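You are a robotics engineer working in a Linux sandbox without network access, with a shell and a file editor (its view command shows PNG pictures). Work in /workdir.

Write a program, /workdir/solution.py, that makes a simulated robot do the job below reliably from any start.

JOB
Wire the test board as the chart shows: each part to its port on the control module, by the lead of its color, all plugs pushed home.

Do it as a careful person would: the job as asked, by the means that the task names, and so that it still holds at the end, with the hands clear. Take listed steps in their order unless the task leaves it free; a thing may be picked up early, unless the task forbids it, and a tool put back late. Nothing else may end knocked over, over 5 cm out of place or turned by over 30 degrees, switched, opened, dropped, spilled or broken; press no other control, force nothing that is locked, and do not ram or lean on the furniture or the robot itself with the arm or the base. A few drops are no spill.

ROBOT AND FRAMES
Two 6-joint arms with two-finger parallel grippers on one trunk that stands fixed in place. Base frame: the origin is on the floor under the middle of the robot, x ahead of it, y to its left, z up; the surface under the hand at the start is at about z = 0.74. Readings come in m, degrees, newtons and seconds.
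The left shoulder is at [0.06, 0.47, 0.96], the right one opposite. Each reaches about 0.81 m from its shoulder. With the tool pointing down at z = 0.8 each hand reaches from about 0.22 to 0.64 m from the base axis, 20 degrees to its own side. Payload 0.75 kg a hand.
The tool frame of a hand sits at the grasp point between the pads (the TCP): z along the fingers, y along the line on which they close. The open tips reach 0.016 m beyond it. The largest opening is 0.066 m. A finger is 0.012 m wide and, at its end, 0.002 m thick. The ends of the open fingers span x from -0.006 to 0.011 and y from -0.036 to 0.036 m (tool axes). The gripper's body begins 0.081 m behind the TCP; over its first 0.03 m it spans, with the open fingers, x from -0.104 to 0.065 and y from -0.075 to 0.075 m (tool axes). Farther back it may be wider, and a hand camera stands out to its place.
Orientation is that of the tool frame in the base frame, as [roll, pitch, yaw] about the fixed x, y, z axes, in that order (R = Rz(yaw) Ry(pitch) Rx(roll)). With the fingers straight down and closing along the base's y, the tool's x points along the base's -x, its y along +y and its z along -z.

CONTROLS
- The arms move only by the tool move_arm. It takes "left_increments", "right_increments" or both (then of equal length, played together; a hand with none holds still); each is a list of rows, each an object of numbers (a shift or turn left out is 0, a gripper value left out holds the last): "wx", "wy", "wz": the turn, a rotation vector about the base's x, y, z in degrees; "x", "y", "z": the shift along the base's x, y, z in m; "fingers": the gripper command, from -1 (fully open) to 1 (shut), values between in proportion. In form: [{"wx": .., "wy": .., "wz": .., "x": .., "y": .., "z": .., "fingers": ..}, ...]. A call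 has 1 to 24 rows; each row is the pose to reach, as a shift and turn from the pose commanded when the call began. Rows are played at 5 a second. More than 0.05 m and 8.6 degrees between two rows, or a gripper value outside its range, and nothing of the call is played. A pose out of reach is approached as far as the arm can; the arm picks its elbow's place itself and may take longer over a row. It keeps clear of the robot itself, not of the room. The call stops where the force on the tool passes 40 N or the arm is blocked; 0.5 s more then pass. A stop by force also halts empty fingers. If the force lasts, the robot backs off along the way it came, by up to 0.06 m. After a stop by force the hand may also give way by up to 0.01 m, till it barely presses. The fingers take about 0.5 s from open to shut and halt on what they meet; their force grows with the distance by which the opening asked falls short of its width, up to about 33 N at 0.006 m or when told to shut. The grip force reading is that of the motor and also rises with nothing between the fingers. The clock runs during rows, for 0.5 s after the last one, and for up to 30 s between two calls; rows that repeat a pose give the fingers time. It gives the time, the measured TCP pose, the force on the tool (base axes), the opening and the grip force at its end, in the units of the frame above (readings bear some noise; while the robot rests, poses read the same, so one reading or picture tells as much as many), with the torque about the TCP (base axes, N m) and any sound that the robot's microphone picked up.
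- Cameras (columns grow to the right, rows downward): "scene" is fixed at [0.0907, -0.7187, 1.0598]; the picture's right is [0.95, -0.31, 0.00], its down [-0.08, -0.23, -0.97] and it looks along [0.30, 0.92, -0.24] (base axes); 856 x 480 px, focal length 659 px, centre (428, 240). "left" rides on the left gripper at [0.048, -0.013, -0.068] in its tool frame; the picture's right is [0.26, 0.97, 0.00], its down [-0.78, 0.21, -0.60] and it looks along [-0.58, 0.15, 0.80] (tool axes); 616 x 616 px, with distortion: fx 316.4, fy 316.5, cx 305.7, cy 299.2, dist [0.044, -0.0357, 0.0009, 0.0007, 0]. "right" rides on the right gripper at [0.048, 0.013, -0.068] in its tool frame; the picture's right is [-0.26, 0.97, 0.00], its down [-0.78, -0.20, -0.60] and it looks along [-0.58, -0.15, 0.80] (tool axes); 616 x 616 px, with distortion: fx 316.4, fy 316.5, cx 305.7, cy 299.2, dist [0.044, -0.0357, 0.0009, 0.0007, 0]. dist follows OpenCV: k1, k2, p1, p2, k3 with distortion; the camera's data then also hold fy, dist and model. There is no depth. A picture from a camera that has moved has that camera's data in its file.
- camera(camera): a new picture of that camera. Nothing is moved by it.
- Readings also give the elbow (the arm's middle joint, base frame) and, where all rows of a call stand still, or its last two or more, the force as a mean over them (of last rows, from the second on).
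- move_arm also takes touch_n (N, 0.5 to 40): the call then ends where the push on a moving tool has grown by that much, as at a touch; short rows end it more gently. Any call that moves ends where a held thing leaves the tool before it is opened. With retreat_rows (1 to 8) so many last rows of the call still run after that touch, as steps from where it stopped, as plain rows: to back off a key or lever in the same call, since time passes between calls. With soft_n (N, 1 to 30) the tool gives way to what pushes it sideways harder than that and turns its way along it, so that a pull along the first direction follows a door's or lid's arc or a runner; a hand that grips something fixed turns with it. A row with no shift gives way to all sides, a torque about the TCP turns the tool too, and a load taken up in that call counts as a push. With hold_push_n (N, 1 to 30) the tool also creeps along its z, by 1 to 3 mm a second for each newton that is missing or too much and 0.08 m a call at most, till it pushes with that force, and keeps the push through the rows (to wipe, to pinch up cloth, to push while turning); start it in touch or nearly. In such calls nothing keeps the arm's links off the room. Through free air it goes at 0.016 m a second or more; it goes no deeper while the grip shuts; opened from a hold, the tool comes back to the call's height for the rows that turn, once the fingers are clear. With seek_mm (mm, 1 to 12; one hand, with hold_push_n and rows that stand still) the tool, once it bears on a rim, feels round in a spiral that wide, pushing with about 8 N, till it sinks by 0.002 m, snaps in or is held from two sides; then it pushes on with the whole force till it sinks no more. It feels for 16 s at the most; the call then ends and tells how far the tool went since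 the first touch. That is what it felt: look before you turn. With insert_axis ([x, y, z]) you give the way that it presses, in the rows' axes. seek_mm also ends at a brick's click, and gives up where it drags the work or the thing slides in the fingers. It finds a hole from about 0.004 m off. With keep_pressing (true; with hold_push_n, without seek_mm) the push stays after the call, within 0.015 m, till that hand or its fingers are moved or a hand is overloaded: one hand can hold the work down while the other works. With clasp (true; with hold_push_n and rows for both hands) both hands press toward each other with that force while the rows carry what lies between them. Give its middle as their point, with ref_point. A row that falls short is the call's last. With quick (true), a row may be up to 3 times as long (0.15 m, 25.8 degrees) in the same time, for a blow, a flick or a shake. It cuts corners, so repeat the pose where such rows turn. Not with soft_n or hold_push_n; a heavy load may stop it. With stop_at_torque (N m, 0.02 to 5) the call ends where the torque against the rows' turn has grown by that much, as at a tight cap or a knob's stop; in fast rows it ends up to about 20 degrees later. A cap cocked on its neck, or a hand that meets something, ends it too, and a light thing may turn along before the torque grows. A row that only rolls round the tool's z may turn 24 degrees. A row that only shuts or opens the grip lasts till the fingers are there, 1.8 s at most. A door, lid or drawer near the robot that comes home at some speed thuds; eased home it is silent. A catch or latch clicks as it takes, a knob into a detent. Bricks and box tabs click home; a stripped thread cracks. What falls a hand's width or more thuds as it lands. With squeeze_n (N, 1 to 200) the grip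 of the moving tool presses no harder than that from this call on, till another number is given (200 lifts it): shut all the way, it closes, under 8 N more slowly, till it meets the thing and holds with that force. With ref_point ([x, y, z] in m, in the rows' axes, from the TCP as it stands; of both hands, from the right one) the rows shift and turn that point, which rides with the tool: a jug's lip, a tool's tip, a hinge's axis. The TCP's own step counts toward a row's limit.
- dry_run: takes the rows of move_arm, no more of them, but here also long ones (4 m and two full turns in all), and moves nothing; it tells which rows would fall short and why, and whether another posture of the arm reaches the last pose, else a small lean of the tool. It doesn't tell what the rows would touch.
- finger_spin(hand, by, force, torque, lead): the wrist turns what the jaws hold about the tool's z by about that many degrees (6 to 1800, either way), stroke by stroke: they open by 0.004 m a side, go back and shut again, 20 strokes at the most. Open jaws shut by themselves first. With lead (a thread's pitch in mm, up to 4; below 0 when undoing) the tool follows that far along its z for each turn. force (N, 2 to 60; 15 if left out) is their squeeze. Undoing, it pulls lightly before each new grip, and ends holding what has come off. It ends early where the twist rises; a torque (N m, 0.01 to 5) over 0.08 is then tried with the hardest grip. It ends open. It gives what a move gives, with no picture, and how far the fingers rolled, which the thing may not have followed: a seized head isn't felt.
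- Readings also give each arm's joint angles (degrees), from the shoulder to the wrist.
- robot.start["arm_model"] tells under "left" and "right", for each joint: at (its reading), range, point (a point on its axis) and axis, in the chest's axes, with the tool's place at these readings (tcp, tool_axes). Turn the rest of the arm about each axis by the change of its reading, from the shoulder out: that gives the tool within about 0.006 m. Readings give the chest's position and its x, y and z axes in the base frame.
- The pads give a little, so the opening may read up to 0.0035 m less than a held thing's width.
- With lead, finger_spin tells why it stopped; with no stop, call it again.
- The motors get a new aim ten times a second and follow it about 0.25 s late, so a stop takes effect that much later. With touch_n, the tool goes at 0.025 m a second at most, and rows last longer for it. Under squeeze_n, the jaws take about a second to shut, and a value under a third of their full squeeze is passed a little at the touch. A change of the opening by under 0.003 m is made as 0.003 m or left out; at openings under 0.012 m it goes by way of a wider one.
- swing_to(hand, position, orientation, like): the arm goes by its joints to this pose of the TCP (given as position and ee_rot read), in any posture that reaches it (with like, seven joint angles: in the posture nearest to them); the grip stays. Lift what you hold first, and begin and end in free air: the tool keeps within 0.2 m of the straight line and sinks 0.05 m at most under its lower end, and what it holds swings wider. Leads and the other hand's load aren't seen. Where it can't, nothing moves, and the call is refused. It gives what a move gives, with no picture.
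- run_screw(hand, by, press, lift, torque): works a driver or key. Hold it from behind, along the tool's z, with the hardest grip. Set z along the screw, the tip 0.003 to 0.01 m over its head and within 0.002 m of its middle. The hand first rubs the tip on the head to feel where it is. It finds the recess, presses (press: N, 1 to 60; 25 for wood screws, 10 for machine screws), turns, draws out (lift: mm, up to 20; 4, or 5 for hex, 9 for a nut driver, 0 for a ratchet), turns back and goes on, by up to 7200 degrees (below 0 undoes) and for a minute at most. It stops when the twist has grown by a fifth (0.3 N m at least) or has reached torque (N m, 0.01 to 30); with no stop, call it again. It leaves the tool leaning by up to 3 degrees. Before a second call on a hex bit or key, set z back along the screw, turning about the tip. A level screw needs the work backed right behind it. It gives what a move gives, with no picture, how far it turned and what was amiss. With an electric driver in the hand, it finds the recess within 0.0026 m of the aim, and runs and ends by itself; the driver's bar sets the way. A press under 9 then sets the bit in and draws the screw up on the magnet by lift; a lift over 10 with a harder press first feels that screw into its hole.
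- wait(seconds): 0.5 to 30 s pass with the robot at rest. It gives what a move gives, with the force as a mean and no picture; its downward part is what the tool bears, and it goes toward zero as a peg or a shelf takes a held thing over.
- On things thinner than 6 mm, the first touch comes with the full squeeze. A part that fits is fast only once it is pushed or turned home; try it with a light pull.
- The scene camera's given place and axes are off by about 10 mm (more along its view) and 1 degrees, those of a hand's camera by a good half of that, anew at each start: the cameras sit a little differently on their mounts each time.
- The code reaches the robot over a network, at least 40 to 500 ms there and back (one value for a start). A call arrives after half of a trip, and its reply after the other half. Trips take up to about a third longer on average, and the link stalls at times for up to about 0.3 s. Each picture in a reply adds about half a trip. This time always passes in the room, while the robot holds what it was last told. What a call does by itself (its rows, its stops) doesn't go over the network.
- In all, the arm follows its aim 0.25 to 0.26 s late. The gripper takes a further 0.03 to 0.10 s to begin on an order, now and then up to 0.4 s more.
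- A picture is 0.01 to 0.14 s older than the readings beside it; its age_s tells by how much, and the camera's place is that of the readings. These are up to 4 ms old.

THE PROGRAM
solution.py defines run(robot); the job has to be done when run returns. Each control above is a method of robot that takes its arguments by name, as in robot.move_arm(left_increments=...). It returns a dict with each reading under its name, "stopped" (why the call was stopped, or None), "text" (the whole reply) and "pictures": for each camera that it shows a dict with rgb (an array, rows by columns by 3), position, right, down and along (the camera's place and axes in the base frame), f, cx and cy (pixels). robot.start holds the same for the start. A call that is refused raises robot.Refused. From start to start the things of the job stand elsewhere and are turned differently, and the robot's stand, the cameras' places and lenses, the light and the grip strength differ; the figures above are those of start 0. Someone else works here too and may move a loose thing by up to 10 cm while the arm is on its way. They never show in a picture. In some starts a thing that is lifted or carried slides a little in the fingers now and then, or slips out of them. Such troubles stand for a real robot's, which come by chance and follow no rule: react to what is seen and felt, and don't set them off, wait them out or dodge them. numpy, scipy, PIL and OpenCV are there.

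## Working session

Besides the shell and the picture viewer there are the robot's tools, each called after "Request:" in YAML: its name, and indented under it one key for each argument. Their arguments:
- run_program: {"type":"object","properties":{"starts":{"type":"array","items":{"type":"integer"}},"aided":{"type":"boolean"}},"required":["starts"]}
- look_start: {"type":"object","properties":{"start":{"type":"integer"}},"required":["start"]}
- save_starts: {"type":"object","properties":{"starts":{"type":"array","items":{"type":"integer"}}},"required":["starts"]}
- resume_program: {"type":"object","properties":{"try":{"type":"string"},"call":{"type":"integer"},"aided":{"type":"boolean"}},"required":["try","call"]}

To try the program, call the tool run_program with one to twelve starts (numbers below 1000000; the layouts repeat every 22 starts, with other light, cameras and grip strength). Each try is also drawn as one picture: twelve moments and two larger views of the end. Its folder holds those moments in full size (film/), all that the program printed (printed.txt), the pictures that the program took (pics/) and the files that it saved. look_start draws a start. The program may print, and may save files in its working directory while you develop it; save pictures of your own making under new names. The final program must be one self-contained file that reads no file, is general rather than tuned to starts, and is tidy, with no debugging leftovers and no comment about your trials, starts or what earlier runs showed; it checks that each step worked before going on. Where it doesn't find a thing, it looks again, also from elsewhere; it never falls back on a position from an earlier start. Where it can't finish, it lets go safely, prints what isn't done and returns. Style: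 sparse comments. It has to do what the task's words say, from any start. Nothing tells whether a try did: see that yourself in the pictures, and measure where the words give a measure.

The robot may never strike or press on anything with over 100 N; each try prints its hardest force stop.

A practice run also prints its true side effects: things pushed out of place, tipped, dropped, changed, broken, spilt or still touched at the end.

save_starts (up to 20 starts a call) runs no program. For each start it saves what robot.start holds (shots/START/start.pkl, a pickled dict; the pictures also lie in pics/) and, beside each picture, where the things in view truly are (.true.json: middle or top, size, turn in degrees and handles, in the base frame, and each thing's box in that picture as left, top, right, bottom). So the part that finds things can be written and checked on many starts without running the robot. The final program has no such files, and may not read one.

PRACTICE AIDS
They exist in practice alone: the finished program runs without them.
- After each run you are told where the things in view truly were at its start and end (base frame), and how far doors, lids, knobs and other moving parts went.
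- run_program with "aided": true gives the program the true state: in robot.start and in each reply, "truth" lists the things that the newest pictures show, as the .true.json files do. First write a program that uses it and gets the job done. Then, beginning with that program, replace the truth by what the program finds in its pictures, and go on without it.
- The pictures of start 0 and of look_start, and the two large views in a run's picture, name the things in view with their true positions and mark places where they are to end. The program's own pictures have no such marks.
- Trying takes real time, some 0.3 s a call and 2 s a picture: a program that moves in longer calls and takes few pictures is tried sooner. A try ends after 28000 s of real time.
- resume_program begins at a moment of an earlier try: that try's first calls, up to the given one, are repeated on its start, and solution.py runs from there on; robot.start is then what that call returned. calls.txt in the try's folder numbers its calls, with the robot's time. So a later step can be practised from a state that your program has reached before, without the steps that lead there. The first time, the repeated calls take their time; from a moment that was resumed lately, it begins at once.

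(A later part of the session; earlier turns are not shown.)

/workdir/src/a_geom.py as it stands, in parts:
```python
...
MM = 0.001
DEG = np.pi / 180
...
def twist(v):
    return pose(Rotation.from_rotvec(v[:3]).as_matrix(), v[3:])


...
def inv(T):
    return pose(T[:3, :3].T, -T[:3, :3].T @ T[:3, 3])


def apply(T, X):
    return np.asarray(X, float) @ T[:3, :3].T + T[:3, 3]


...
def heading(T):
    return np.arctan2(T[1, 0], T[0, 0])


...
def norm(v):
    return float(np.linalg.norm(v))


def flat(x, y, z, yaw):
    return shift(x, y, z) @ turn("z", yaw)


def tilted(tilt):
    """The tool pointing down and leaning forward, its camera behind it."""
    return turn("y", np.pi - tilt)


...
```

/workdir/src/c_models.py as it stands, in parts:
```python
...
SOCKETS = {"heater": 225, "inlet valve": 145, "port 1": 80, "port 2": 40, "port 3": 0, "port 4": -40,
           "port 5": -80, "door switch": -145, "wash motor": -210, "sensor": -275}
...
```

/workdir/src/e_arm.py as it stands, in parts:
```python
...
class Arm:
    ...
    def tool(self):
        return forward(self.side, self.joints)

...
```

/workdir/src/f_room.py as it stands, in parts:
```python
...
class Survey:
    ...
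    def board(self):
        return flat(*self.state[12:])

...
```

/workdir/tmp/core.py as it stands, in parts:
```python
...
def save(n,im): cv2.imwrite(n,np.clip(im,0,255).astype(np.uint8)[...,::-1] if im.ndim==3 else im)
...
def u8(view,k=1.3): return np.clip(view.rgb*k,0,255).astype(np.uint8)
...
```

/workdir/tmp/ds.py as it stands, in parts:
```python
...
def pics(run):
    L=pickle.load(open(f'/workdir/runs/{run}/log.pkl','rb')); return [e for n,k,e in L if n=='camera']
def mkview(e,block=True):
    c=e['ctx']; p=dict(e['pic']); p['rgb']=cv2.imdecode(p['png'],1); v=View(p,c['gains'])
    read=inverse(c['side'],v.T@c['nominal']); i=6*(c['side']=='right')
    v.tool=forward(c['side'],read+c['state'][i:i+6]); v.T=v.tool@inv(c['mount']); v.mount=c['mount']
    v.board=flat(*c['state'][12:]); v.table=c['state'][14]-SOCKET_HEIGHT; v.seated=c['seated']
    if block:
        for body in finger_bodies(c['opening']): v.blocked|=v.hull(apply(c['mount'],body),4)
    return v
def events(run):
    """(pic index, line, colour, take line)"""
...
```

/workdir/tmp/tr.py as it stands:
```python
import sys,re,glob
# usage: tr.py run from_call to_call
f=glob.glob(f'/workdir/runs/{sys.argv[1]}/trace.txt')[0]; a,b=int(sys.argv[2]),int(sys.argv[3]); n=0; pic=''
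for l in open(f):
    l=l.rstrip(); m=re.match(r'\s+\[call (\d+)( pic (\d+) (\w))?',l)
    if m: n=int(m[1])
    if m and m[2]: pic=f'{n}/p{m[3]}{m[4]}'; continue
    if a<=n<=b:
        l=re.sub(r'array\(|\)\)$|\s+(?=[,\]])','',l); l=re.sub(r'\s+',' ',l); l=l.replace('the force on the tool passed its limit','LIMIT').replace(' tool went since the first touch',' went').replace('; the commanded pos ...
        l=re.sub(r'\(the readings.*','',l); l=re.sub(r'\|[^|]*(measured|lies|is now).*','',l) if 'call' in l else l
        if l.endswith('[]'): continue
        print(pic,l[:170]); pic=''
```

View /workdir/tmp/v.png

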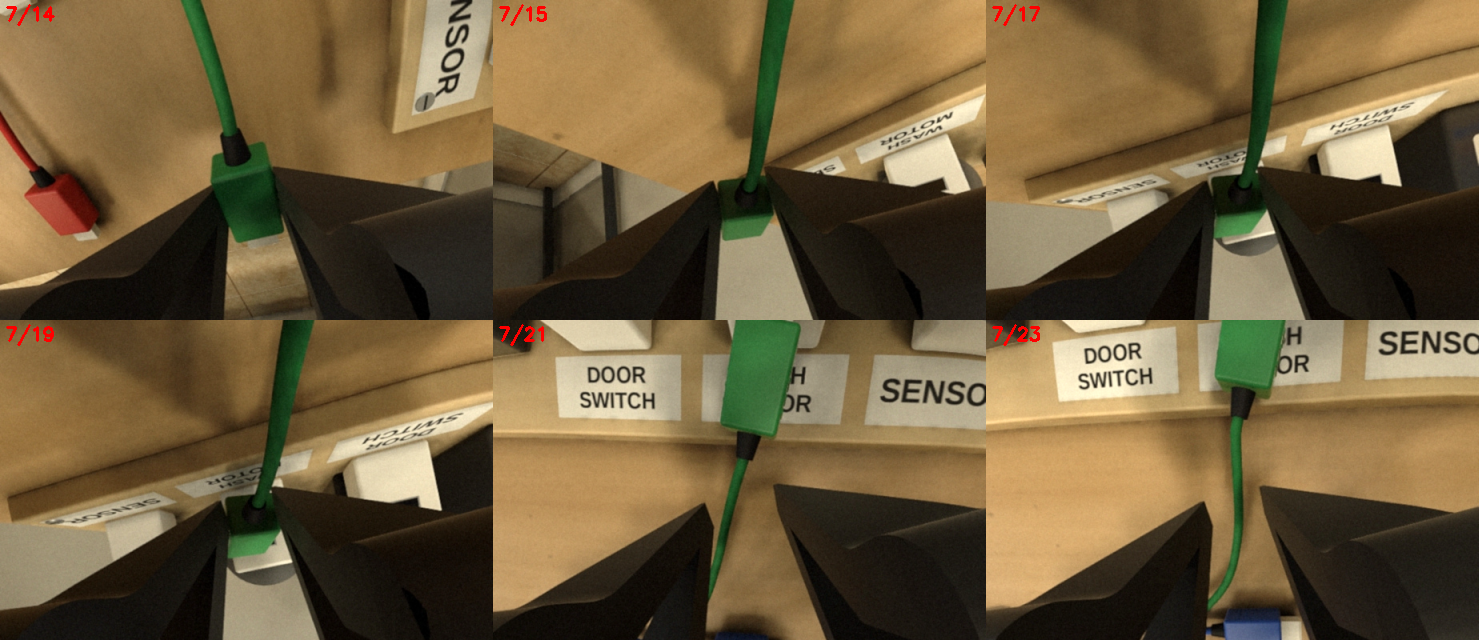

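```bash
cd /workdir; cat > tmp/st.py <<'E'
import sys,re,glob,numpy as np
RT=[];INS=[]
for d in sys.argv[1:]:
  for f in sorted(glob.glob(f'/workdir/runs/{d}*/trace.txt')):
    L=[l.strip() for l in open(f)]; run=f.split('/')[-2]; n=0; grip=None; shares=[]; pad=None; pressing=False; take=''
    for i,s in enumerate(L):
        m=re.match(r'\[call (\d+)',s)
        if m: n=int(m[1])
        if s.startswith('take'): take=s.split()[1]; shares=[]
        if s.startswith('grip '): grip=float(s.split()[1]); shares=[]
        if s.startswith('in hand'): shares.append(float(s.split()[2]))
        if s.startswith('pad'): pad=s
        if s.startswith('retilt'):
            nxt=[x for x in L[i+1:i+14] if x.startswith(('grip','in hand','pad','FAILED'))][:3]
            RT.append((run,n,take,re.sub(r'\s+',' ',pad),s,[re.sub(r'\[\(.*?\)\]','',re.sub(r'\s+',' ',x))[:60] for x in nxt]))
        if s.startswith('press 5 '):
            ok=None
            for x in L[i+1:]:
                if 'snap' in x and 'heard' in x: ok=True;break
                if x.startswith(('in hand','FAILED','checkpoint')): ok=False;break
            INS.append((run,n,take,grip,shares[-3:],re.sub(r'\s+',' ',pad),ok))
for r in RT: print(*r)
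print(len(INS),'inserts',sum(not i[-1] for i in INS),'failed')
for i in INS:
    if not i[-1] or min(i[4])<0.68 or i[3]>0.0172: print(*i)
E
python3 tmp/st.py 016 017 | cut -c1-230
```

```text
016_start18 231 yellow pad [-15.9 0.1 0.6] retilt -12 35 ['in hand 0.96  [ 0.1 -22.8 -0.7 -3.1 -0.2 10.8]', 'pad [-15.8 0. -4.5]', 'pad [-15.8 0. -4.5]']
016_start18 238 yellow pad [-15.8 0. -4.5] retilt 14 35 ['in hand 0.91  [ -0. -21.9 -0.4 -3.4 -0.1 5.7]', 'pad [-15.3 0. -4.8]', 'pad [-15.3 0. -4.8]']
016_start18 245 yellow pad [-15.3 0. -4.8] retilt 15 35 ['in hand 1.0  [ 0. -22.5 -0.1 -2.4 -0.1 5.4]', 'pad [-15.8 0.1 -4.5]']
016_start18 323 yellow pad [-15.8 0.1 0.8] retilt 21 40 ['in hand 0.82  [-0. 13.7 -0.1 -0.3 -0.4 -8.1]', 'pad [-17.2 0.4 5. ]', 'in hand 0.87  [ 0. -24.4 0.1 -2.1 0.4 11.7]']
016_start18 332 yellow pad [-16.4 0.1 0.1] retilt 31 40 ['in hand 0.87  [-0. -4. -0.1 -1.3 0.4 2.3]', 'pad [-15.2 -0.3 -1.2]', 'in hand 0.83  [-0. -0.1 -0.1 -0.2 -0. 0.1]']
016_start18 389 white pad [-16.5 -0.2 -0.4] retilt 19 40 ['in hand 0.77  [ 0. -9.9 -0.1 -1.4 -0.1 4.2]', 'pad [-15.7 -0.1 -1.9]', 'pad [-15.7 -0.1 -1.9]']
016_start18 396 white pad [-15.7 -0.1 -1.9] retilt 32 40 ['in hand 0.89  [ 0.1 -11.3 -0.4 -0.7 -0.3 3.9]', 'pad [-15.8 -0. -2.7]', 'pad [-15.8 -0. -2.7]']
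016_start18 403 white pad [-15.8 -0. -2.7] retilt 31 40 ['in hand 0.89  [ 0. -12.2 -0.2 -0.9 -0.1 3.1]', 'pad [-15.8 -0. -2.6]']
016_start18 424 white pad [-16.1 -0. 0.5] retilt 14 40 ['in hand 0.91  [ 0.2 -10.1 -0.4 -0.6 -0.1 4.8]', 'pad [-16. -0. -1.5]', 'pad [-16. -0. -1.5]']
016_start18 431 white pad [-16. -0. -1.5] retilt 32 40 ['in hand 0.94  [ 0.1 -8.3 -0.4 -0.5 -0.1 2.5]', 'pad [-15.9 -0. -1.8]', 'in hand 0.92  [-0. -0.2 0. 0.3 0. -0.1]']
016_start2 278 white pad [-10.4 -0.1 5.5] retilt -20 40 ['in hand 0.9  [ -0.1 -15.1 0.2 -0.6 -0.1 10. ]', 'pad [-10.6 0. -1.8]', 'in hand 0.91  [-0. -0.5 0.1 0.2 0.1 0.1]']
016_start2 358 yellow pad [-16.8 -0. 0.5] retilt -20 20 ['in hand 0.99  [ 0.1 -15.7 -0.3 -1.9 -0.1 8.4]', 'pad [-16.5 0. -3.6]', 'in hand 0.99  [-0. -0.5 -0.4 0.2 -0.1 -0.2]']
016_start5 299 yellow pad [-13.8 0.1 1. ] retilt 14 40 ['in hand 0.76  [ 0. -11.4 -0. -0.7 -0.1 3.9]', 'pad [-13.4 0.2 -0.2]', 'in hand 0.78  [-0. -0. 0.1 -0.1 0.1 0.1]']
016_start8 260 white pad [-16. 0.2 -1.1] retilt 18 40 ['in hand 0.97  [ -0. -14.2 0.4 0.2 0.2 5.7]', 'pad [-17.4 0. -2.7]', 'pad [-17.4 0. -2.7]']
016_start8 267 white pad [-17.4 0. -2.7] retilt 28 40 ['in hand 0.97  [ 0. -14.2 0.2 -1.1 0.1 4.2]', 'pad [-17.5 -0.1 -2.6]', 'pad [-17.5 -0.1 -2.6]']
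016_start8 274 white pad [-17.5 -0.1 -2.6] retilt 28 40 ['in hand 0.9  [ 0.1 -11.6 -0.4 -1.4 -0.2 2.2]', 'pad [-16.8 0.1 -1.5]']
016_start8 360 yellow pad [-15.3 0.2 0.6] retilt 20 40 ['in hand 0.77  [-0. -7.2 -0.1 -0.8 0.2 3.9]', 'pad [-14.9 0. -1.5]', 'pad [-14.9 0. -1.5]']
016_start8 367 yellow pad [-14.9 0. -1.5] retilt 35 40 ['in hand 0.71  [ 0.1 -6.9 -0.2 0.2 -0.1 1.7]', 'pad [-15.3 0.1 -1.4]', 'in hand 0.88  [ 0. 0.1 0.4 -0.2 0.2 0.1]']
016_start8 377 yellow pad [-15.2 -0. -1.6] retilt 35 40 ['in hand 0.88  [ 0. -6.7 0.2 -0. 0.1 1.6]', 'pad [-15.4 -0. -1.4]']
016_start8 398 yellow pad [-14. 0.1 0.1] retilt 21 40 ['in hand 0.85  [ 0. -8.2 0. -0.2 0.1 3.9]', 'pad [-14.2 -0. -1.8]', 'pad [-14.2 -0. -1.8]']
016_start8 405 yellow pad [-14.2 -0. -1.8] retilt 34 40 ['in hand 0.87  [ 0.1 -8. 0.2 -0.4 0.1 2. ]', 'pad [-14.2 -0.1 -1.9]', 'pad [-14.2 -0.1 -1.9]']
016_start8 412 yellow pad [-14.2 -0.1 -1.9] retilt 34 40 ['in hand 0.9  [-0. -8. 0.1 -0.6 0.1 2.1]', 'pad [-14. -0.1 -2. ]']
016_start8 433 yellow pad [-15.3 -0. 0.5] retilt 22 40 ['in hand 0.91  [ 0. -6.8 0.1 -0.1 0.1 3.8]', 'pad [-15.5 -0.1 -1.5]', 'pad [-15.5 -0.1 -1.5]']
016_start8 440 yellow pad [-15.5 -0.1 -1.5] retilt 35 40 ['in hand 0.87  [ 0. -6.6 0.1 -0.5 0.1 1.8]', 'pad [-15.3 -0.2 -1.6]', 'pad [-15.3 -0.2 -1.6]']
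016_start8 447 yellow pad [-15.3 -0.2 -1.6] retilt 35 40 ['in hand 0.88  [ 0. -6.5 0.2 -0.2 0.1 1.7]', 'pad [-15.4 -0.2 -1.6]']
016_start8 468 yellow pad [-16. 0.2 -0.2] retilt 19 40 ['in hand 0.87  [ 0. -10.8 -0.1 -0.6 0.2 4.7]', 'pad [-16.1 -0. -2. ]', 'pad [-16.1 -0. -2. ]']
016_start8 475 yellow pad [-16.1 -0. -2. ] retilt 31 40 ['in hand 0.86  [ 0. -10.6 -0.1 -0.5 -0.1 2.9]', 'pad [-16.2 0. -1.9]', 'pad [-16.2 0. -1.9]']
016_start8 482 yellow pad [-16.2 0. -1.9] retilt 31 40 ['in hand 0.84  [ -0. -10.2 -0.1 -1.2 0.1 2.9]', 'pad [-15.7 -0.1 -2.1]']
016_start8 503 yellow pad [-14.9 0.3 0.4] retilt 20 40 ['in hand 0.83  [ 0.1 -8.6 0.1 -0.8 0.3 4.3]', 'pad [-14.5 0. -1.7]', 'pad [-14.5 0. -1.7]']
016_start8 510 yellow pad [-14.5 0. -1.7] retilt 33 40 ['in hand 0.86  [ 0.1 -8.2 0. -0.8 0.2 2.2]', 'pad [-14.1 -0.1 -2. ]', 'pad [-14.1 -0.1 -2. ]']
016_start8 517 yellow pad [-14.1 -0.1 -2. ] retilt 34 40 ['in hand 0.85  [ 0. -8. 0.1 -0.7 0.1 2. ]', 'pad [-13.8 -0.2 -2.1]']
016_start8 538 yellow pad [-14.4 0.2 1.8] retilt 21 40 ['in hand 0.88  [ 0.1 -3.6 0.1 -1.3 0.3 3.6]', 'pad [-13.2 -0.1 -0.9]', 'in hand 0.9  [ 0. -0.6 0.1 0. 0.1 0.3]']
017_start1 50 white pad [-16.7 -0.1 -1.1] ease -18.8 retilt -20 20 ['grip 0.0169', 'in hand 0.86  [-0.1 -0.6 0.2 2.8 0.1 2.6]', 'pad [-18.3 -0. -1.9] ease 8.0']
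017_start1 113 green pad [-16.2 0.1 2.5] ease -17.2 retilt -4 25 ['grip 0.0169', 'in hand 0.89  [ 0.2 -0.5 -0.2 0.3 -0.1 1.9]', 'pad [-15.8 0.1 -1.2] ease 8.0']
017_start1 226 yellow pad [-16.2 -0. 0.5] ease -17.7 retilt -6 40 ['grip 0.0169', 'in hand 0.72  [-0. -0.1 0.3 3.7 0.1 1. ]', 'pad [-22.2 -0. -0.5] ease 2.1']
017_start1 292 yellow pad [-9.7 -0.2 1. ] ease -18.1 retilt -19 40 ['grip 0.0169', 'in hand 0.7  [-0.1 15.1 -0.2 5.4 -0.1 -7.3]', 'pad [-25.1 -0. 1.3] ease 4.4']
017_start1 300 yellow pad [-25.1 -0. 1.3] ease 4.4 retilt 55 40 ['grip 0.002', 'FAILED yellow port 5 the fingers did not close on the right ']
017_start1 319 yellow pad [-16.9 -0.1 -0. ] ease -18.6 retilt -23 40 ['grip 0.0169', 'in hand 0.89  [ 0.1 -7.1 -0.6 5.2 -0.3 4.3]', 'pad [-24. 0.1 -0.8] ease 3.9']
017_start1 329 yellow pad [-25. -0. -0.2] ease 3.8 retilt 32 40 ['grip 0.0169', 'in hand 0.61  [ 0. -3.2 0.1 3. -0.3 2.6]', 'pad [-21.6 0.3 -0.9] ease 4.4']
017_start10 187 blue pad [-8. 0. 0.6] ease 8.0 retilt 40 20 ['grip 0.0226', 'FAILED blue port 1 the fingers did not close on the right th', "FAILED blue port 1 the cable can't be reached"]
017_start11 48 green pad [-13.8 0.2 -0.9] ease -18.3 retilt -18 20 ['grip 0.0169', 'in hand 0.89  [ 0.2 0.2 0.3 -1.4 -0.1 1.5]', 'pad [-14.1 0.2 -1. ] ease 8.0']
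017_start19 226 white pad [-15.1 0. 0.4] ease -17.8 retilt 18 40 ['grip 0.017', 'in hand 0.97  [ 0.1 -5.6 -0.1 -3.6 -0. 2.4]', 'pad [-15. -0. -0.5] ease -1.6']
017_start19 359 yellow pad [-15.4 0.2 -0.2] ease -14.1 retilt 20 40 ['grip 0.0169', 'in hand 0.84  [-0. 0.5 -0.5 2.2 -0.1 -1.4]', 'pad [-20.7 -0.1 1.7] ease 0.2']
017_start21 102 green pad [-16. 0.1 1.1] ease -16.9 retilt 0 35 ['grip 0.0169', 'in hand 0.68  [ 0. 1.7 0.3 -7.3 -0.3 -1. ]', 'pad [-10.3 0.3 1.2] ease 7.5']
017_start21 155 green pad [-8.5 -0.1 -0.5] ease 5.0 retilt 22 20 ['grip 0.0169', 'in hand 0.9  [-0. 0.6 -0.3 8.1 -0.1 1.1]', 'pad [-23.6 -0. -0.9] ease 8.0']
017_start21 275 yellow pad [-8.2 -0. 1.5] ease 5.6 retilt 35 40 ['grip 0.0169', 'in hand 0.86  [ 0. 5.8 0.4 -0. -0. -2.7]', 'pad [-18.7 0.2 1.3] ease 6.8']
017_start4 132 blue pad [-15.9 0.2 6.6] ease 8.0 retilt 42 20 ['grip 0.0168', 'in hand 0.76  [-0. 2. -0.4 7.6 -0.2 -2.1]', 'pad [-23.2 0. 1.8] ease 8.0']
017_start4 312 yellow pad [-16. 0.1 0.3] ease -17.8 retilt -12 20 ['grip 0.0168', 'in hand 0.81  [ -0.1 -10.1 0.4 1.1 0.1 2.3]', 'pad [-16.7 0. 1.1] ease 7.1']
017_start4 364 yellow pad [-15.2 0.3 -0. ] ease -3.8 retilt 16 40 ['grip 0.0171', 'in hand 0.6  [ 0. -2.6 -0. -4. -0.2 0.7]', 'pad [-14.5 0.1 0.4] ease 4.0']
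017_start6 228 white pad [-5.2 0.2 3.1] ease -7.8 retilt 21 40 ['grip 0.017', 'in hand 0.91  [ 0.1 -0. 0.1 -13. -0. -1.3]', 'pad [-5.5 0. 1.8] ease 1.5']
017_start6 236 white pad [-5.5 0. 1.8] ease 1.5 retilt 40 40 ['grip 0.017', 'in hand 0.58  [ 0. 2.5 0. -6.4 0.1 -1.1]', 'pad [-12.2 -0.1 1.1] ease 2.5']
017_start6 364 yellow pad [-14.1 -0. 1.1] ease -17.9 retilt 20 40 ['grip 0.017', 'in hand 0.77  [ 0. 1.6 0.2 -0.6 0. -1.1]', 'pad [-18. 0.1 1.1] ease -2.1']
017_start7 56 green pad [-14.6 0.2 0.9] ease -17.3 retilt 9 40 ['grip 0.0176', 'in hand 0.53  [ 0. 13.7 -0. 5.9 0.1 0.6]', 'pad [-23.7 -0.1 -5.9] ease 3.5']
017_start7 65 green pad [-23.7 -0.1 -5.9] ease 3.5 retilt 54 40 ['grip 0.0176', 'in hand 0.49  [-0. 14.2 -0. 2.1 0.1 0.1]', 'pad [-20.1 -0.1 -4.7] ease 3.2']
017_start7 414 red pad [-7.2 0.2 1.4] ease -2.7 retilt 6 20 ['grip 0.0169', 'in hand 0.94  [ 0.1 0.1 -0.5 0.5 -0. -0.6]', 'pad [-16. -0.1 1.1] ease 8.0']
017_start9 50 green pad [-17.1 0.2 0.7] ease -17.8 retilt -10 30 ['grip 0.0169', 'in hand 0.79  [-0.1 6.2 -0.3 3.2 0.2 1.4]', 'pad [-19.5 -0.3 -3. ] ease 8.0']
017_start9 165 white pad [-15.6 0. -0.8] ease 0.1 retilt -6 20 ['grip 0.017', 'in hand 0.71  [-0.1 -1.8 -0.2 2.1 0.2 0.3]', 'pad [-17.6 -0.2 0.8] ease 8.0']
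171 inserts 12 failed
016_start0 125 white 0.0167 [0.86, 0.85, 0.81] pad [-14.6 -0.4 -0.9] False
016_start13 149 blue 0.0168 [0.88, 0.9, 0.9] pad [-13.5 0.2 -1.2] False
016_start13 163 blue 0.0168 [0.82, 0.84, 0.89] pad [-13. 0.5 -1.6] False
016_start8 227 white 0.0168 [0.85, 0.7, 0.75] pad [-14.6 0.2 0.3] False
017_start21 144 green 0.0169 [0.88, 0.88, 0.88] pad [-9.2 -0. -0.6] ease 4.6 False
017_start3 105 blue 0.017 [0.91, 0.9, 0.88] pad [-14.7 0.2 -1.8] ease 8.0 False
017_start3 119 blue 0.017 [0.9, 0.9, 0.85] pad [-14.6 0.2 -2. ] ease 8.0 False
017_start3 133 blue 0.017 [0.88, 0.9, 0.89] pad [-14.4 0.3 -2.1] ease 8.0 False
017_start4 198 white 0.0168 [0.85, 0.88, 0.87] pad [-17.2 -0. 0.8] ease 6.8 False
017_start6 112 blue 0.0167 [0.85, 0.9, 0.88] pad [-9.6 0.3 0.5] ease 8.0 False
017_start6 126 blue 0.0167 [0.86, 0.89, 0.86] pad [-9.6 0.3 0.7] ease 8.0 False
017_start7 79 green 0.0176 [0.56, 0.55, 0.53] pad [-17. -0.1 -4.8] ease 2.7 False
017_start9 256 red 0.0174 [0.88, 0.9, 0.89] pad [-17. -0. 3.4] ease 8.0 True
```

```bash
cd /workdir; python3 tmp/tr.py 017_start3 91 150 | grep -v "draped\|refit\|miss" | cut -c1-130 | head -48; echo; python3 tmp/tr.py 017_start6 105 126 | grep -v "draped\|refit\|miss" | cut -c1-130 | head -24
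```

```text
91/p22l  look left [335. 245.] -10 {'blue': ['(335 245 741 | r0 p-1 h93)']}
  take blue (335 245 741 | r0 p-1 h93) left 20 for inlet valve
  place (0.0, 20, (None, 0.03, 0)) (0.0, 20)
  grip 0.017
99/p25l  in hand 0.81 [(44, 59), (21, 21)] [-0.1 1.8 0.1 -0.5 0.2 0.5]
  pad [-15. -0.2 -0.5] ease 8.0
  pad [-15. -0.2 -0.5] ease 8.0
101/p26l  in hand 0.91 [(52, 59), (21, 21)] [ 0.1 -3.6 -0.3 -0.4 -0.4 2.3]
  board (103, 0.68, (20, 30)) plug [ -0. -3.6 -0.5 -36.5 -3.5 1.7]
  pad [-14.7 0.2 -1.8] ease 8.0
103/p27l  in hand 0.9 [(51, 59), (21, 21)] [ 0. -0.1 -0.2 -0.1 -0.1 0.1]
  board (115, 0.72, (21, 30)) plug [ -0. 0.2 0. -27.2 -1.2 -0.4]
105/p28l  in hand 0.88 [(49, 59), (21, 21)] [-0. -0.2 -0.1 0.2 0. -0.1]
  board (137, 0.79, (15, 15)) plug [ -0.2 0.3 -0.2 -20.5 0.8 0.1]
  press 5 [ 1. -1.7 -1.6] [0.2 0.5 0.1] [-10.0, 4.5, 1.5] 48.1
  press 6 [ 1. -1.7 -1.7] [ 0.4 0.3 -0.1] [-12.1, 5.3, 1.2] 48.1
  press 6 [ 1. -2. -2.1] [ 0.2 0.1 -0.3] [-11.4, 5.0, 0.0] 48.1
  press 6 [ 1.1 -0.6 -1.9] [ 0.3 0.3 -0.3] [-11.9, 6.4, 0.5] 48.0
113/p29l  in hand 0.91 [(52, 59), (21, 21)] [ 0.1 -0.5 -0.1 -0.6 -0.2 0.6]
  pad [-14.3 0.3 -2.2] ease 8.0
  pad [-14.3 0.3 -2.2] ease 8.0
115/p30l  in hand 0.9 [(51, 59), (21, 21)] [ 0. -0.1 -0.1 0.2 0.1 -0.2]
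  board (87, 0.63, (15, 24)) plug [ 0.3 0.1 -0. -36.4 1.4 -2.]
  pad [-14.6 0.2 -2.] ease 8.0
117/p31l  in hand 0.9 [(51, 59), (21, 21)] [ 0.1 0.1 0.1 -0.2 -0.1 0.2]
  board (117, 0.75, (22, 30)) plug [ -0.1 0.3 0. -27.9 -2.7 1.9]
119/p32l  in hand 0.85 [(47, 59), (21, 21)] [ 0. -1.3 -0.2 0.4 -0. 0.3]
  board (152, 0.83, (13, 13)) plug [ -0.3 -1.4 -0.4 -18.7 -0.5 2.1]
  press 5 [ 0.8 1. -1.3] [0.2 0.1 0.2] [-10.8, 4.5, 2.6] 48.3
  press 6 [ 0.8 -0. -1.7] [0.1 0.3 0.] [-12.8, 5.8, 1.9] 48.4
  press 6 [ 0.7 -0.5 -1.9] [ 0.1 0.1 -0.3] [-12.3, 5.2, -0.5] 48.4
  press 6 [ 0.7 -0.7 -1.6] [ 0.1 0.1 -0.2] [-11.6, 4.0, 0.3] 48.4
127/p33l  in hand 0.9 [(51, 59), (21, 21)] [ 0. 1. -0.1 -0.4 -0.1 -0.2]
  pad [-14.3 0.3 -2.2] ease 8.0
  pad [-14.3 0.3 -2.2] ease 8.0
129/p34l  in hand 0.88 [(49, 59), (21, 21)] [ 0. -0.1 -0.1 0.1 0. -0.]
  board (93, 0.68, (18, 25)) plug [ 0. -0.2 -0.2 -36. 0.5 0.4]
  pad [-14.4 0.3 -2.1] ease 8.0
131/p35l  in hand 0.9 [(51, 59), (21, 21)] [ 0. -0.1 0. 0.1 0. -0.1]
  board (112, 0.71, (20, 30)) plug [ -0.4 0.1 0.3 -27.4 -2. 0.]
133/p36l  in hand 0.89 [(50, 59), (21, 21)] [-0. -0.1 -0. 0.1 0. -0.]
  board (132, 0.76, (18, 18)) plug [ 0. 0.4 0.1 -20. -0.4 0.4]
  press 5 [ 0.7 -1.5 -0.6] [-0.5 0.2 0.4] [-13.4, 6.7, 4.1] 48.1
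  press 6 [ 0.8 -1.7 -0.5] [ 0. -0.1 -0.3] [-13.6, 7.1, 2.1] 48.1
  press 6 [ 0.6 -2. -2.1] [-0.3 -0.1 -0.2] [-9.3, 2.2, 1.6] 48.2
  press 6 [ 0.7 -0.6 -2.] [-0.3 0. -0.4] [-12.2, 5.5, 1.2] 48.1
141/p37l  in hand 0.9 [(51, 59), (21, 21)] [ 0.1 -0.8 0.1 -0.6 -0.1 0.7]
  spot (413 168 741 | r0 p0 h-0) 0

106/p27l  in hand 0.82 [(45, 59), (21, 21)] [ 0.1 -1.7 -0.2 -0.6 -0.2 0.1]
  pad [-9.9 0.1 0.7] ease 8.0
  pad [-9.9 0.1 0.7] ease 8.0
108/p28l  in hand 0.85 [(48, 60), (21, 21)] [ 0.1 -10.9 -0.4 -0.4 -0.2 2.]
  board (112, 0.79, (30, 30)) plug [ 0.2 -10.4 -0.6 -36.4 -2.1 2.1]
  pad [-9.6 0.3 0.5] ease 8.0
110/p29l  in hand 0.9 [(52, 60), (21, 21)] [ 0. -0.1 -0.2 0. -0. -0.1]
  board (109, 0.72, (29, 29)) plug [ -0. -0.4 -0.3 -28.4 1.1 -0.2]
112/p30l  in hand 0.88 [(50, 60), (21, 21)] [ 0. -0. -0.1 -0. -0.1 0.1]
  board (127, 0.73, (30, 30)) plug [ -0.1 0.1 -0.1 -20.6 -0.5 -0.6]
  press 5 [ 0.6 0.4 -0.4] [ 0.1 0.5 -0.1] [-8.0, 2.3, 2.7] 60.1
  press 6 [ 0.5 -0.2 -1.] [ 0.4 0.5 -0.3] [-17.0, 5.1, 2.3] 60.2
  press 6 [ 0.4 -1.4 -2.5] [ 0.2 0.4 -0.3] [-14.2, 3.4, -0.1] 60.4
  press 6 [ 0.2 -2. -2.5] [ 0.1 0.4 -0.4] [-17.3, 5.1, -1.7] 60.4
120/p31l  in hand 0.81 [(45, 60), (21, 21)] [-0. -0.3 0. 0.1 0.1 -0.3]
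  pad [-9.7 0.3 0.8] ease 8.0
  pad [-9.7 0.3 0.8] ease 8.0
122/p32l  in hand 0.86 [(49, 60), (21, 21)] [ 0. -0.3 0. -0. -0. 0.2]
  board (108, 0.75, (30, 30)) plug [ 0.1 -0.3 0.4 -36.2 -0.8 0.8]
  pad [-9.6 0.3 0.7] ease 8.0
124/p33l  in hand 0.89 [(51, 60), (21, 21)] [ 0.1 -0.2 -0. -0. -0. 0.1]
  board (116, 0.75, (30, 30)) plug [ -0. -0.3 -0.3 -27.7 -1.8 1.1]
126/p34l  in hand 0.86 [(49, 60), (21, 21)] [ 0. 0.5 0.1 0. 0. -0.2]
  board (126, 0.72, (25, 25)) plug [ -0.4 -0.2 0.2 -20.5 1.1 0.3]
```

```bash
cd /workdir; cat > tmp/bias.py <<'E'
exec(open('/workdir/tmp/ds.py').read())
import sys,glob
rows=[]
for d in sys.argv[1:]:
  for f in sorted(glob.glob(f'/workdir/runs/{d}*/trace.txt')):
    run=f.split('/')[-2]; P=pics(run); ev=events(run)
    if 'truth' not in P[-1]: continue
    # seated plug centres
    allp={}
    for e in P:
        for t in e['truth']:
            if t['name'].endswith('plug') and abs(t['centre'][2]-.78)<.003 and 'ctx' in e:
                v=flat(*e['ctx']['state'][12:])
                for name,c in e['ctx']['seated'].items():
                    if t['name'].startswith(c) and abs(apply(inv(v),t['centre'])[1]/MM-SOCKETS[name])<15: allp.setdefault(name,[]).append(t['centre'])
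    for i,(pic,l,take) in enumerate(ev):
        if l.startswith('press 5 '):
            b=[x for x in ev[:i] if x[1].startswith('board')][-1]; est=np.array(re.findall(r'-?\d+\.\d*',b[1].split('plug')[1]),float)
            colour=take.split()[1]; name=take.split(' for ')[1]
            if name not in allp: continue
            seat=np.mean(allp[name],0)
            c=[t['centre'] for t in P[b[0]]['truth'] if t['name']==colour+' plug']
            if not c: continue
            c=min(c,key=lambda c:norm(np.array(c)-seat)); tr=(np.array(c)-seat)*1e3
            T=twist(est/U); mid=apply(T,[-0.009,0,0])*1e3-[-9,0,0]
            first=re.findall(r'-?\d+\.\d*',l)[:3]
            rows.append((colour,name,run,b[0],mid-tr,np.array(first,float)))
for key in (0,1):
  for k in sorted({r[key] for r in rows}):
    E=np.array([r[4] for r in rows if r[key]==k]); print(k,len(E),np.median(E,0).round(1),E.std(0).round(1))
for r in rows:
    if r[5][0]<1.6: print(r[:4],r[4].round(1),r[5])
E
python3 tmp/bias.py 016 017
```

```text
blue 39 [ 0.4 -0.2  1.5] [0.6 0.3 0.6]
green 34 [1.2 0.2 0.4] [2.1 1.  0.6]
red 32 [1.1 0.3 0.3] [0.7 0.3 0.5]
white 35 [0.8 0.1 0.9] [0.7 0.4 0.5]
yellow 31 [1.  0.1 0.6] [0.8 0.5 0.5]
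door switch 16 [0.9 0.2 0.5] [0.8 0.3 0.6]
heater 16 [ 1.2  0.3 -0.1] [0.7 0.3 0.4]
inlet valve 21 [ 0.3 -0.2  1.6] [0.5 0.2 0.4]
port 1 18 [ 0.6 -0.1  1.4] [0.6 0.4 0.6]
port 2 17 [1.1 0.3 0.1] [0.5 0.3 0.6]
port 3 16 [1.  0.2 0.5] [0.6 0.2 0.5]
port 4 17 [ 0.4 -0.1  0.9] [0.7 0.5 0.4]
port 5 15 [ 1.  -0.   0.6] [0.7 0.6 0.4]
sensor 18 [0.9 0.2 1. ] [0.5 0.3 0.5]
wash motor 17 [1.3 0.1 0.4] [2.8 1.4 0.7]
('white', 'sensor', '016_start0', 33) [0.9 0.3 1.3] [ 1.1 -0.  -1.1]
('white', 'sensor', '016_start0', 37) [0.3 0.4 1.8] [ 1.3  0.4 -0. ]
('yellow', 'port 5', '016_start0', 93) [0.8 0.9 0.6] [ 1.4 -1.5 -0.4]
('blue', 'port 1', '016_start13', 41) [0.7 0.  1.4] [ 0.4 -4.   0.5]
('blue', 'port 1', '016_start13', 45) [ 0.2 -0.6  1.7] [-0.2 -1.7 -1.1]
('red', 'port 3', '016_start13', 98) [1.3 0.6 0.8] [ 1.4  3.  -1.5]
('yellow', 'port 5', '016_start18', 88) [-0.9 -0.   1.1] [1.4 2.3 1.1]
('blue', 'port 1', '016_start5', 23) [-0.7 -0.8  2.1] [ 0.8  1.2 -0.2]
('white', 'port 4', '016_start5', 65) [0.3 0.  0.9] [ 1.  -0.5  0.1]
('green', 'port 2', '016_start8', 41) [0.1 0.  0.1] [ 1.2 -2.9 -0.4]
('white', 'sensor', '016_start8', 62) [ 0.8 -0.2  1.6] [ 0.6  1.1 -0.4]
('white', 'port 4', '017_start1', 23) [ 0.9 -0.1  1.2] [ 1.   3.9 -1.2]
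('blue', 'inlet valve', '017_start1', 45) [ 0.1 -0.5  2.1] [ 0.7  0.4 -1.5]
('blue', 'inlet valve', '017_start10', 30) [ 0.4 -0.5  1.9] [1.3 0.4 1.1]
('yellow', 'port 5', '017_start10', 95) [ 1.2 -0.3  0.5] [ 1.5 -2.7 -0.8]
('red', 'port 3', '017_start10', 113) [-0.5  0.   0.5] [ 1.2 -1.4 -0.8]
('blue', 'inlet valve', '017_start11', 29) [-0.4  0.   1.8] [ 0.4  0.5 -1.1]
('yellow', 'door switch', '017_start11', 78) [ 1.5 -0.1  0.7] [ 1.2 -2.9  0.2]
('white', 'port 4', '017_start19', 63) [-0.5  0.5 -0.1] [ 1.4 -0.2 -0.4]
('blue', 'inlet valve', '017_start21', 15) [ 0.3 -0.5  1.6] [1.3 0.2 0.7]
('blue', 'inlet valve', '017_start3', 28) [ 0.5 -0.2  2. ] [ 1.  -1.7 -1.6]
('blue', 'inlet valve', '017_start3', 32) [ 0.3 -0.4  1.8] [ 0.8  1.  -1.3]
('blue', 'inlet valve', '017_start3', 36) [ 0.  -0.4  2.4] [ 0.7 -1.5 -0.6]
('blue', 'inlet valve', '017_start3', 44) [ 1.2 -0.   1.9] [ 1.1 -1.3 -0.3]
('white', 'port 4', '017_start4', 52) [ 1.  -0.2  1.5] [ 1.  -2.3 -0.3]
('blue', 'inlet valve', '017_start6', 30) [-0.6 -0.5  2.4] [ 0.6  0.4 -0.4]
('blue', 'inlet valve', '017_start6', 34) [-0.5  0.1  2.3] [ 0.5 -0.8  0.1]
('blue', 'inlet valve', '017_start6', 38) [-0.8 -0.2  1.5] [ 0.8 -0.5 -0.1]
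('green', 'wash motor', '017_start7', 19) [-10.4   5.7   2.3] [-6.4  9.9 -1.4]
('yellow', 'door switch', '017_start7', 81) [-1.2  0.4  1.5] [0.8 1.3 0.9]
('yellow', 'port 5', '017_start7', 89) [0.8 1.3 0.4] [1.2 2.1 0.5]
('green', 'wash motor', '017_start9', 16) [-0.8  1.5  0.8] [ 0.3 -1.3 -0.7]
('blue', 'inlet valve', '017_start9', 30) [ 0.5 -0.4  1.6] [ 1.2 -1.  -1.2]
('white', 'port 4', '017_start9', 54) [ 0.3 -0.4  1. ] [ 1.   0.1 -0.1]
```

```bash
cd /workdir; cat > tmp/a.py <<'E'
exec(open('/workdir/tmp/ds.py').read())
P=pics('017_start7')
for i in (14,15,16,17,19):
    v=mkview(P[i]); t=min([t for t in P[i]['truth'] if t['name']=='green plug'],key=lambda t:norm(np.array(t['centre'])-v.tool[:3,3]))
    off=v.board[:3,3]-[0.55,0.07,0.78]
    print(i,t['centre'],t['yaw'],t['tilt'],'tool',(v.tool[:3,3]*1e3).round(),'heading',round(heading(v.tool@tilted(0))/DEG),'tilt',round(np.arccos(-v.tool[2,2])/DEG),'board',(v.board[:3,3]*1e3).round(1),round(heading(v.board)/DEG,1))
ims=[]
for i in (15,16,17,19):
    v=mkview(P[i]); ims.append(cv2.resize(u8(v,1.5)[130:370,200:440],None,fx=1.6,fy=1.6,interpolation=cv2.INTER_CUBIC))
save('tmp/v.png',np.hstack(ims))
E
python3 tmp/a.py; cat src/b_edges.py | sed -n 1,179p | grep -n "class \|def " 
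```

```text
14 [0.454, -0.129, 0.79] 178.0 90 tool [ 450. -129.  795.] heading -93 tilt 9 board [547.  162.7 769.9] -0.7
15 [0.465, -0.113, 0.788] -127.0 90 tool [ 439. -108.  791.] heading -22 tilt 40 board [547.  162.7 769.9] -0.7
16 [0.468, -0.114, 0.789] -131.0 90 tool [ 441. -107.  794.] heading -23 tilt 40 board [547.  162.7 769.9] -0.7
17 [0.514, -0.042, 0.78] -109.0 104 tool [483. -46. 777.] heading -1 tilt 54 board [547.  162.7 769.9] -0.7
19 [0.531, -0.044, 0.777] -108.0 104 tool [498. -46. 773.] heading 0 tilt 54 board [547.  162.7 769.7] -0.7
4:class View:
7:    def __init__(self, picture, gains=(1, 1, 1)):
17:    def pixels(self, X):
28:    def rays(self, pixels):
33:    def on_level(self, pixels, z):
37:    def sees(self, pixels, margin=4):
41:    def hull(self, X, grow=0):
51:def disc(radius):
55:def nearest(image, pixels):
61:def sample(images, layer, pixels):
66:def edge(a, b, bright, trim=1.0, step=1.5, swell=0.0, weight=1.0, group=0, layer=0):
78:def project_edges(view, edges, T):
92:def find_edges(images, layer, u, n, radius, contrast):
111:def slopes(view, images, blur=1.5):
116:def edge_score(slope, edges, u, n, cap):
123:def slide_edges(view, slope, edges, T, radius, cap):
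137:class Fit:
143:    def __init__(self, view, images, model, prior, spread, radii, contrast, start=None, pivot=(0, 0, 0)):
175:    def share_of(self, group):
```

View /workdir/tmp/v.png

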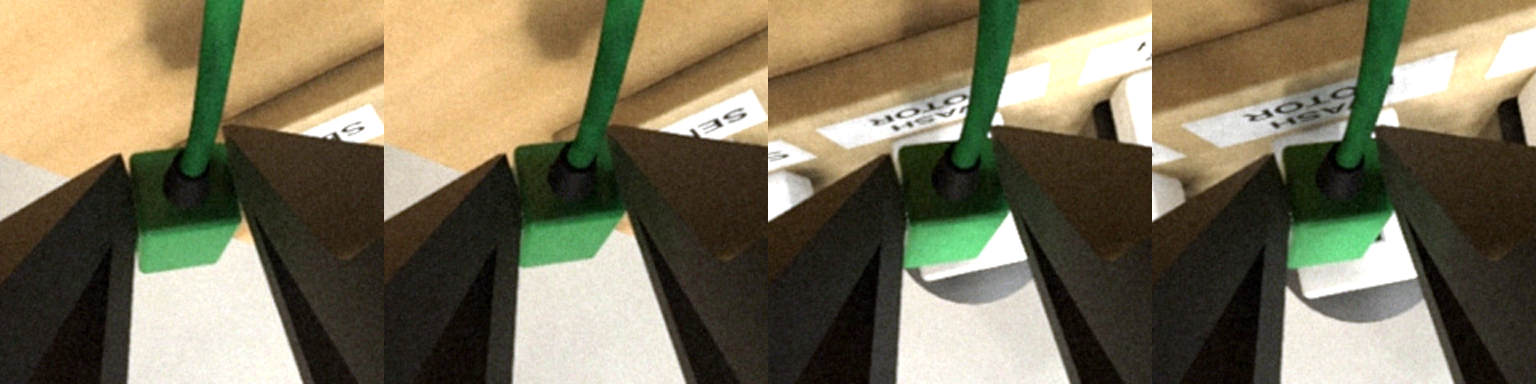

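```bash
cd /workdir; grep -H "in hand" runs/01[67]*/trace.txt | python3 -c "
import sys,re,collections
C=collections.Counter()
for l in sys.stdin:
    m=re.search(r'runs/(\S+)/trace.*in hand (\S+) \[\((\d+), (\d+)\), \((\d+), (\d+)\)\]',l); r=m[1]; sh=float(m[2]); a,b,c,d=map(int,m.groups()[2:])
    C[round(sh,1)]+=1
    if sh<0.66 or c<0.7*d: print(r,sh,a,b,c,d)
print(sorted(C.items()))"; sed -n 137,179p src/b_edges.py
```

```text
016_start18 0.91 79 81 14 21
016_start18 0.82 47 52 13 21
016_start5 0.77 46 57 14 21
016_start8 0.64 31 59 20 21
016_start8 0.88 56 59 14 21
017_start1 0.48 47 88 5 21
017_start1 0.7 61 81 10 21
017_start1 0.87 82 88 13 21
017_start1 0.61 41 80 21 21
017_start21 0.57 25 59 21 21
017_start21 0.68 40 58 14 21
017_start21 0.67 41 58 12 21
017_start3 0.78 48 58 14 21
017_start4 0.81 51 59 14 21
017_start4 0.6 29 57 18 21
017_start6 0.74 52 59 7 21
017_start6 0.58 39 56 6 21
017_start7 0.53 33 52 6 21
017_start7 0.49 29 52 7 21
017_start7 0.56 33 52 8 21
017_start7 0.55 31 52 9 21
017_start7 0.53 31 52 8 21
017_start7 0.57 35 60 11 21
[(0.5, 4), (0.6, 8), (0.7, 15), (0.8, 195), (0.9, 487), (1.0, 72)]
class Fit:
    """Pose T of an edge model in the camera's frame, fitted to a picture.

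    The prior pose holds to within `spread` (turns about `pivot` and shifts, in the model's axes).
    """

    def __init__(self, view, images, model, prior, spread, radii, contrast, start=None, pivot=(0, 0, 0)):
        self.T = prior if start is None else start
        self.share, self.count, self.info = 0.0, 0, np.zeros((6, 6))
        self.edges, self.good = np.zeros((0, 13)), np.zeros(0, bool)
        to_pivot = self.to_pivot = pose(p=pivot)
        stiffness = np.diag(1 / np.asarray(spread, float) ** 2)
        for radius in radii:
            edges = model(self.T)
            u, n, seen = project_edges(view, edges, self.T)
            if seen.sum() < 6:
                self.share, self.count = 0.0, 0
                return
            edges, u, n = edges[seen], u[seen], n[seen]
            offset, clear = find_edges(images, edges[:, 12], u, n, radius, contrast)
            frame = self.T @ to_pivot
            X = edges[:, :3] - pivot
            base = view.pixels(apply(frame, X))
            J = np.array([((view.pixels(apply(frame @ twist(1e-6 * e), X)) - base) * n).sum(1)
                          for e in np.eye(6)]).T / 1e-6
            away = untwist(inv(prior @ to_pivot) @ frame)
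            step = np.zeros(6)
            scale = max(0.5, radius / 4)
            for k in (3, 2, 1.5, 1, 1, 1):
                error = offset - J @ step
                weight = clear * edges[:, 10] / (1 + (error / (k * scale)) ** 2) ** 2 / (2 * scale) ** 2
                self.info = J.T @ (J * weight[:, None])
                step = np.linalg.solve(self.info + stiffness, J.T @ (weight * offset) - stiffness @ away)
            self.T = frame @ twist(step) @ inv(to_pivot)
            self.edges, self.good = edges, clear & (np.abs(offset - J @ step) < 1.0)
            self.count = int(self.good.sum())
            self.share = float(np.average(self.good, weights=edges[:, 10]))

    def share_of(self, group):
        """How many of a group's points were found, and how many are in view."""
        mine = self.edges[:, 11] == group
        return int(self.good[mine].sum()), int(mine.sum())
```

```bash
cd /workdir; python3 tmp/tr.py 017_start1 226 312 | grep -v "draped\|refit\|board\|check" | cut -c1-140 | head -70
```

```text
226/p56r  in hand 0.91 [(53, 60), (21, 21)] [-0.1 -1.4 0.5 0.7 0.1 0.4]
  pad [-16.2 -0. 0.5] ease -17.7
  spot (337 -141 742 | r0 p0 h-77) 0
  retilt -6 40
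  miss [0.9 1.5 1.5] [-4.1, -5.6, 4.8]
  miss [-1. 0.6 -0.2] [0.3, 2.7, 5.6]
  grip 0.0169
234/p57r  in hand 0.72 [(36, 55), (19, 21)] [-0. -0.1 0.3 3.7 0.1 1.]
  pad [-22.2 -0. -0.5] ease 2.1
236/p58r  in hand 0.8 [(40, 55), (21, 21)] [ 0. 0.1 0.4 -0. 0.2 -0.1]
  pad [-22.2 -0.1 -0.4] ease 1.9
238/p59r  in hand 0.82 [(41, 55), (21, 21)] [-0. -0.4 0.4 0.6 0.1 -0.]
240/p60r  in hand 0.8 [(40, 55), (21, 21)] [ 0.1 -0.2 0.3 -0.1 0.2 0.1]
  press 5 [ 2.3 -0.1 -0.7] [-0.4 -0.2 0.3] [-6.4, -1.1, 0.6] 67.5
  press 6 [ 3.4 0.6 -0.6] [ 0.1 -0.3 0.2] [0.6, 8.9, -2.8] 67.6
  press 11 [ 5.4 0.4 -0.5] [-0.2 -0.2 0.4] [-9.4, 1.7, -4.9] 67.8
  [call 245] heard: snap
  press 16 [9.9 0.5 0.] [-0.2 -0.4 0.4] [-5.7, 10.9, -5.7] 68.4
  press 18 [10.7 0.3 -0.1] [-0.2 -0.4 0.2] [-11.4, 8.1, -3.8] 68.6
 SEATED yellow door switch 474
252/p61l  look left [376. 294.] -10 {'yellow': ['(308 242 743 | r1 p0 h86)']}
254/p62l  look left [308. 242.] -10 {'yellow': ['(308 244 743 | r1 p-1 h86)']}
  take yellow (308 244 743 | r1 p-1 h86) left 40 for port 5
  place (12.5, 40, (10.5, 0.0245, 4)) (62.25, 40)
  miss [ 0. -7.8 9.5] [-0.4, -9.6, 26.3]
 FAILED yellow port 5 the fingers did not get down
264/p65l  look left [308. 244.] -10 {'yellow': ['(309 244 743 | r1 p-1 h85)']}
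  take yellow (309 244 743 | r1 p-1 h85) left 40 for port 5
  place (19.75, 40, (10.5, 0.03, 4)) (58.25, 40)
  miss [ -1.1 -10. 10.2] [-1.0, -9.0, 26.8]
 FAILED yellow port 5 the fingers did not get down
274/p68l  look left [309. 244.] -10 {'yellow': ['(309 244 743 | r1 p-1 h86)']}
  take yellow (309 244 743 | r1 p-1 h86) left 0 for port 5
  tug yellow (309 244 743 | r1 p-1 h86) left [341. 65. 735.] yaw -55 tilt 12 opening 0.016 [ 84.3 -70.7 0.]
276/p69l  cable 4.3 4.0
  miss [-0.6 -1.3 1.6] [-7.1, 7.8, 7.6]
  grip 0.002
  pulled 0.002
284/p70l  look left [394. 174.] -10 {'yellow': ['(351 172 743 | r0 p-1 h93)']}
  take yellow (351 172 743 | r0 p-1 h93) left 0 for port 5
  place (0.0, -10, (10.5, 0.0245, 0)) (32.5, 0)
  miss [1.9 0.3 1.6] [-4.3, 3.5, 2.7]
  grip 0.0169
292/p73l  in hand 0.48 [(47, 88), (5, 21)] [-0.2 -9.1 0.3 -0.7 0.2 1.1]
  pad [-9.7 -0.2 1.] ease -18.1
  spot (294 145 742 | r0 p0 h93) 0
  retilt -19 40
  miss [ 3.2 -0.1 6.4] [-4.7, 10.7, 27.6]
  miss [2.2 0.8 1.9] [5.7, -8.1, 13.1]
  grip 0.0169
300/p74l  in hand 0.7 [(61, 81), (10, 21)] [-0.1 15.1 -0.2 5.4 -0.1 -7.3]
  pad [-25.1 -0. 1.3] ease 4.4
  pad [-25.1 -0. 1.3] ease 4.4
  spot (399 144 742 | r0 p0 h46) -16.9
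  retilt 55 40
  miss [3.4 0.9 5.2] [-3.3, 5.9, 8.7]
  miss [ 0.8 -1.5 -0.2] [-3.5, 5.0, 3.2]
  grip 0.002
 FAILED yellow port 5 the fingers did not close on the right thing
311/p75l  look left [390. 129.] -10 {'yellow': ['(410 154 743 | r3 p-1 h46)']}
  take yellow (410 154 743 | r3 p-1 h46) left -20 for port 5
```

```bash
cd /workdir; python3 tmp/tr.py 017_start21 122 158 | grep -v "refit\|board\|check\|miss" | cut -c1-140 | head -42;  python3 tmp/tr.py 017_start21 254 280 | grep -v "refit\|board\|check\|miss" | cut -c1-140 | head -20
```

```text
127/p31l  look left [339. 286.] -10 {'green': ['(319 286 745 | r0 p-0 h97)']}
  take green (319 286 745 | r0 p-0 h97) left 20 for port 2
  place (0.75, 20, (10.5, 0.0245, 0)) (9.25, 20)
  grip 0.0169
135/p34l  in hand 0.75 [(46, 60), (15, 21)] [ 0. -0. 0.2 -1.8 -0.1 1.6]
  draped 432
138/p35l  in hand 0.81 [(45, 60), (21, 21)] [ 0. -0.2 -0. 0.3 0.1 -0.2]
  draped 143
  pad [-9. 0. -0.9] ease 4.5
  pad [-9. 0. -0.9] ease 4.5
140/p36l  in hand 0.88 [(49, 59), (21, 21)] [-0. 0.2 0.3 0.2 0.1 -0.3]
  pad [-9.2 -0. -0.6] ease 4.6
142/p37l  in hand 0.88 [(49, 59), (21, 21)] [-0. 0.3 0.1 -0.3 -0.1 0.2]
144/p38l  in hand 0.88 [(49, 59), (21, 21)] [-0. 0.1 0. 0.1 0. -0.1]
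  press 5 [ 1.9 -0.5 0.1] [0.2 0.3 0.2] [-10.0, 2.9, 1.3] 44.4
  press 6 [ 4.1 -0. 0.] [-0. -0.3 -0.1] [-4.0, -0.5, -1.7] 44.4
  press 11 [ 5.8 -0.3 0.] [-0. 0.1 0.3] [-13.1, 1.2, -1.1] 44.7
  press 16 [ 8.2 -0.4 -0.1] [0.1 0.1 0.] [-18.6, 1.0, 5.5] 45.0
  press 22 [ 8.5 -0.3 -0.1] [0.2 0.1 0.2] [-31.2, 5.1, 5.1] 45.1
  press 26 [ 8.5 -0.2 -0.2] [0.3 0.3 0.3] [-37.4, 7.0, 5.2] 45.2
  press 28 [ 8.7 -0.2 -0.2] [ 0.4 0.3 -0.1] [-37.9, 5.9, 4.0] 45.2
  [call 153] stopped in row 9 (left hand): LIMIT at 40 N 
  press 31 [ 8.9 -0.4 0.2] [0.1 0.5 0.5] [-3.2, 2.3, 5.2] 45.2
155/p39l  in hand 0.86 [(48, 59), (21, 21)] [-0. 2. -0.4 -0.4 0.1 -0.5]
  pad [-8.5 -0.1 -0.5] ease 5.0
  spot (413 182 746 | r0 p0 h0) 0
  retilt 22 20
  grip 0.0169
256/p62l  look left [338. 107.] -10 {'yellow': ['(288 121 744 | r-2 p-0 h-124)']}
  take yellow (288 121 744 | r-2 p-0 h-124) left 40 for door switch
  place (4.25, 35, (10.5, 0.0245, 0)) (21.75, 40)
  grip 0.0169
265/p65l  in hand 0.78 [(44, 58), (18, 21)] [-0.1 0.1 0.5 -1.5 -0. -1.4]
  draped 362
268/p66l  in hand 0.84 [(45, 58), (21, 21)] [-0.1 0.1 0.3 -0.2 0. 0.1]
  draped 221
271/p67l  in hand 0.67 [(41, 58), (12, 21)] [ 0. 0.1 0.1 -0.2 0. 0.1]
  draped 857
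  pad [-8.6 0.1 1.7] ease 5.8
  pad [-8.6 0.1 1.7] ease 5.8
275/p68l  in hand 0.86 [(47, 58), (21, 21)] [ 0. 0.2 -0.1 -0.4 0.1 0.2]
  pad [-8.2 -0. 1.5] ease 5.6
  pad [-8.2 -0. 1.5] ease 5.6
  spot (414 47 746 | r0 p0 h0) 0
  retilt 35 40
  grip 0.0169
```

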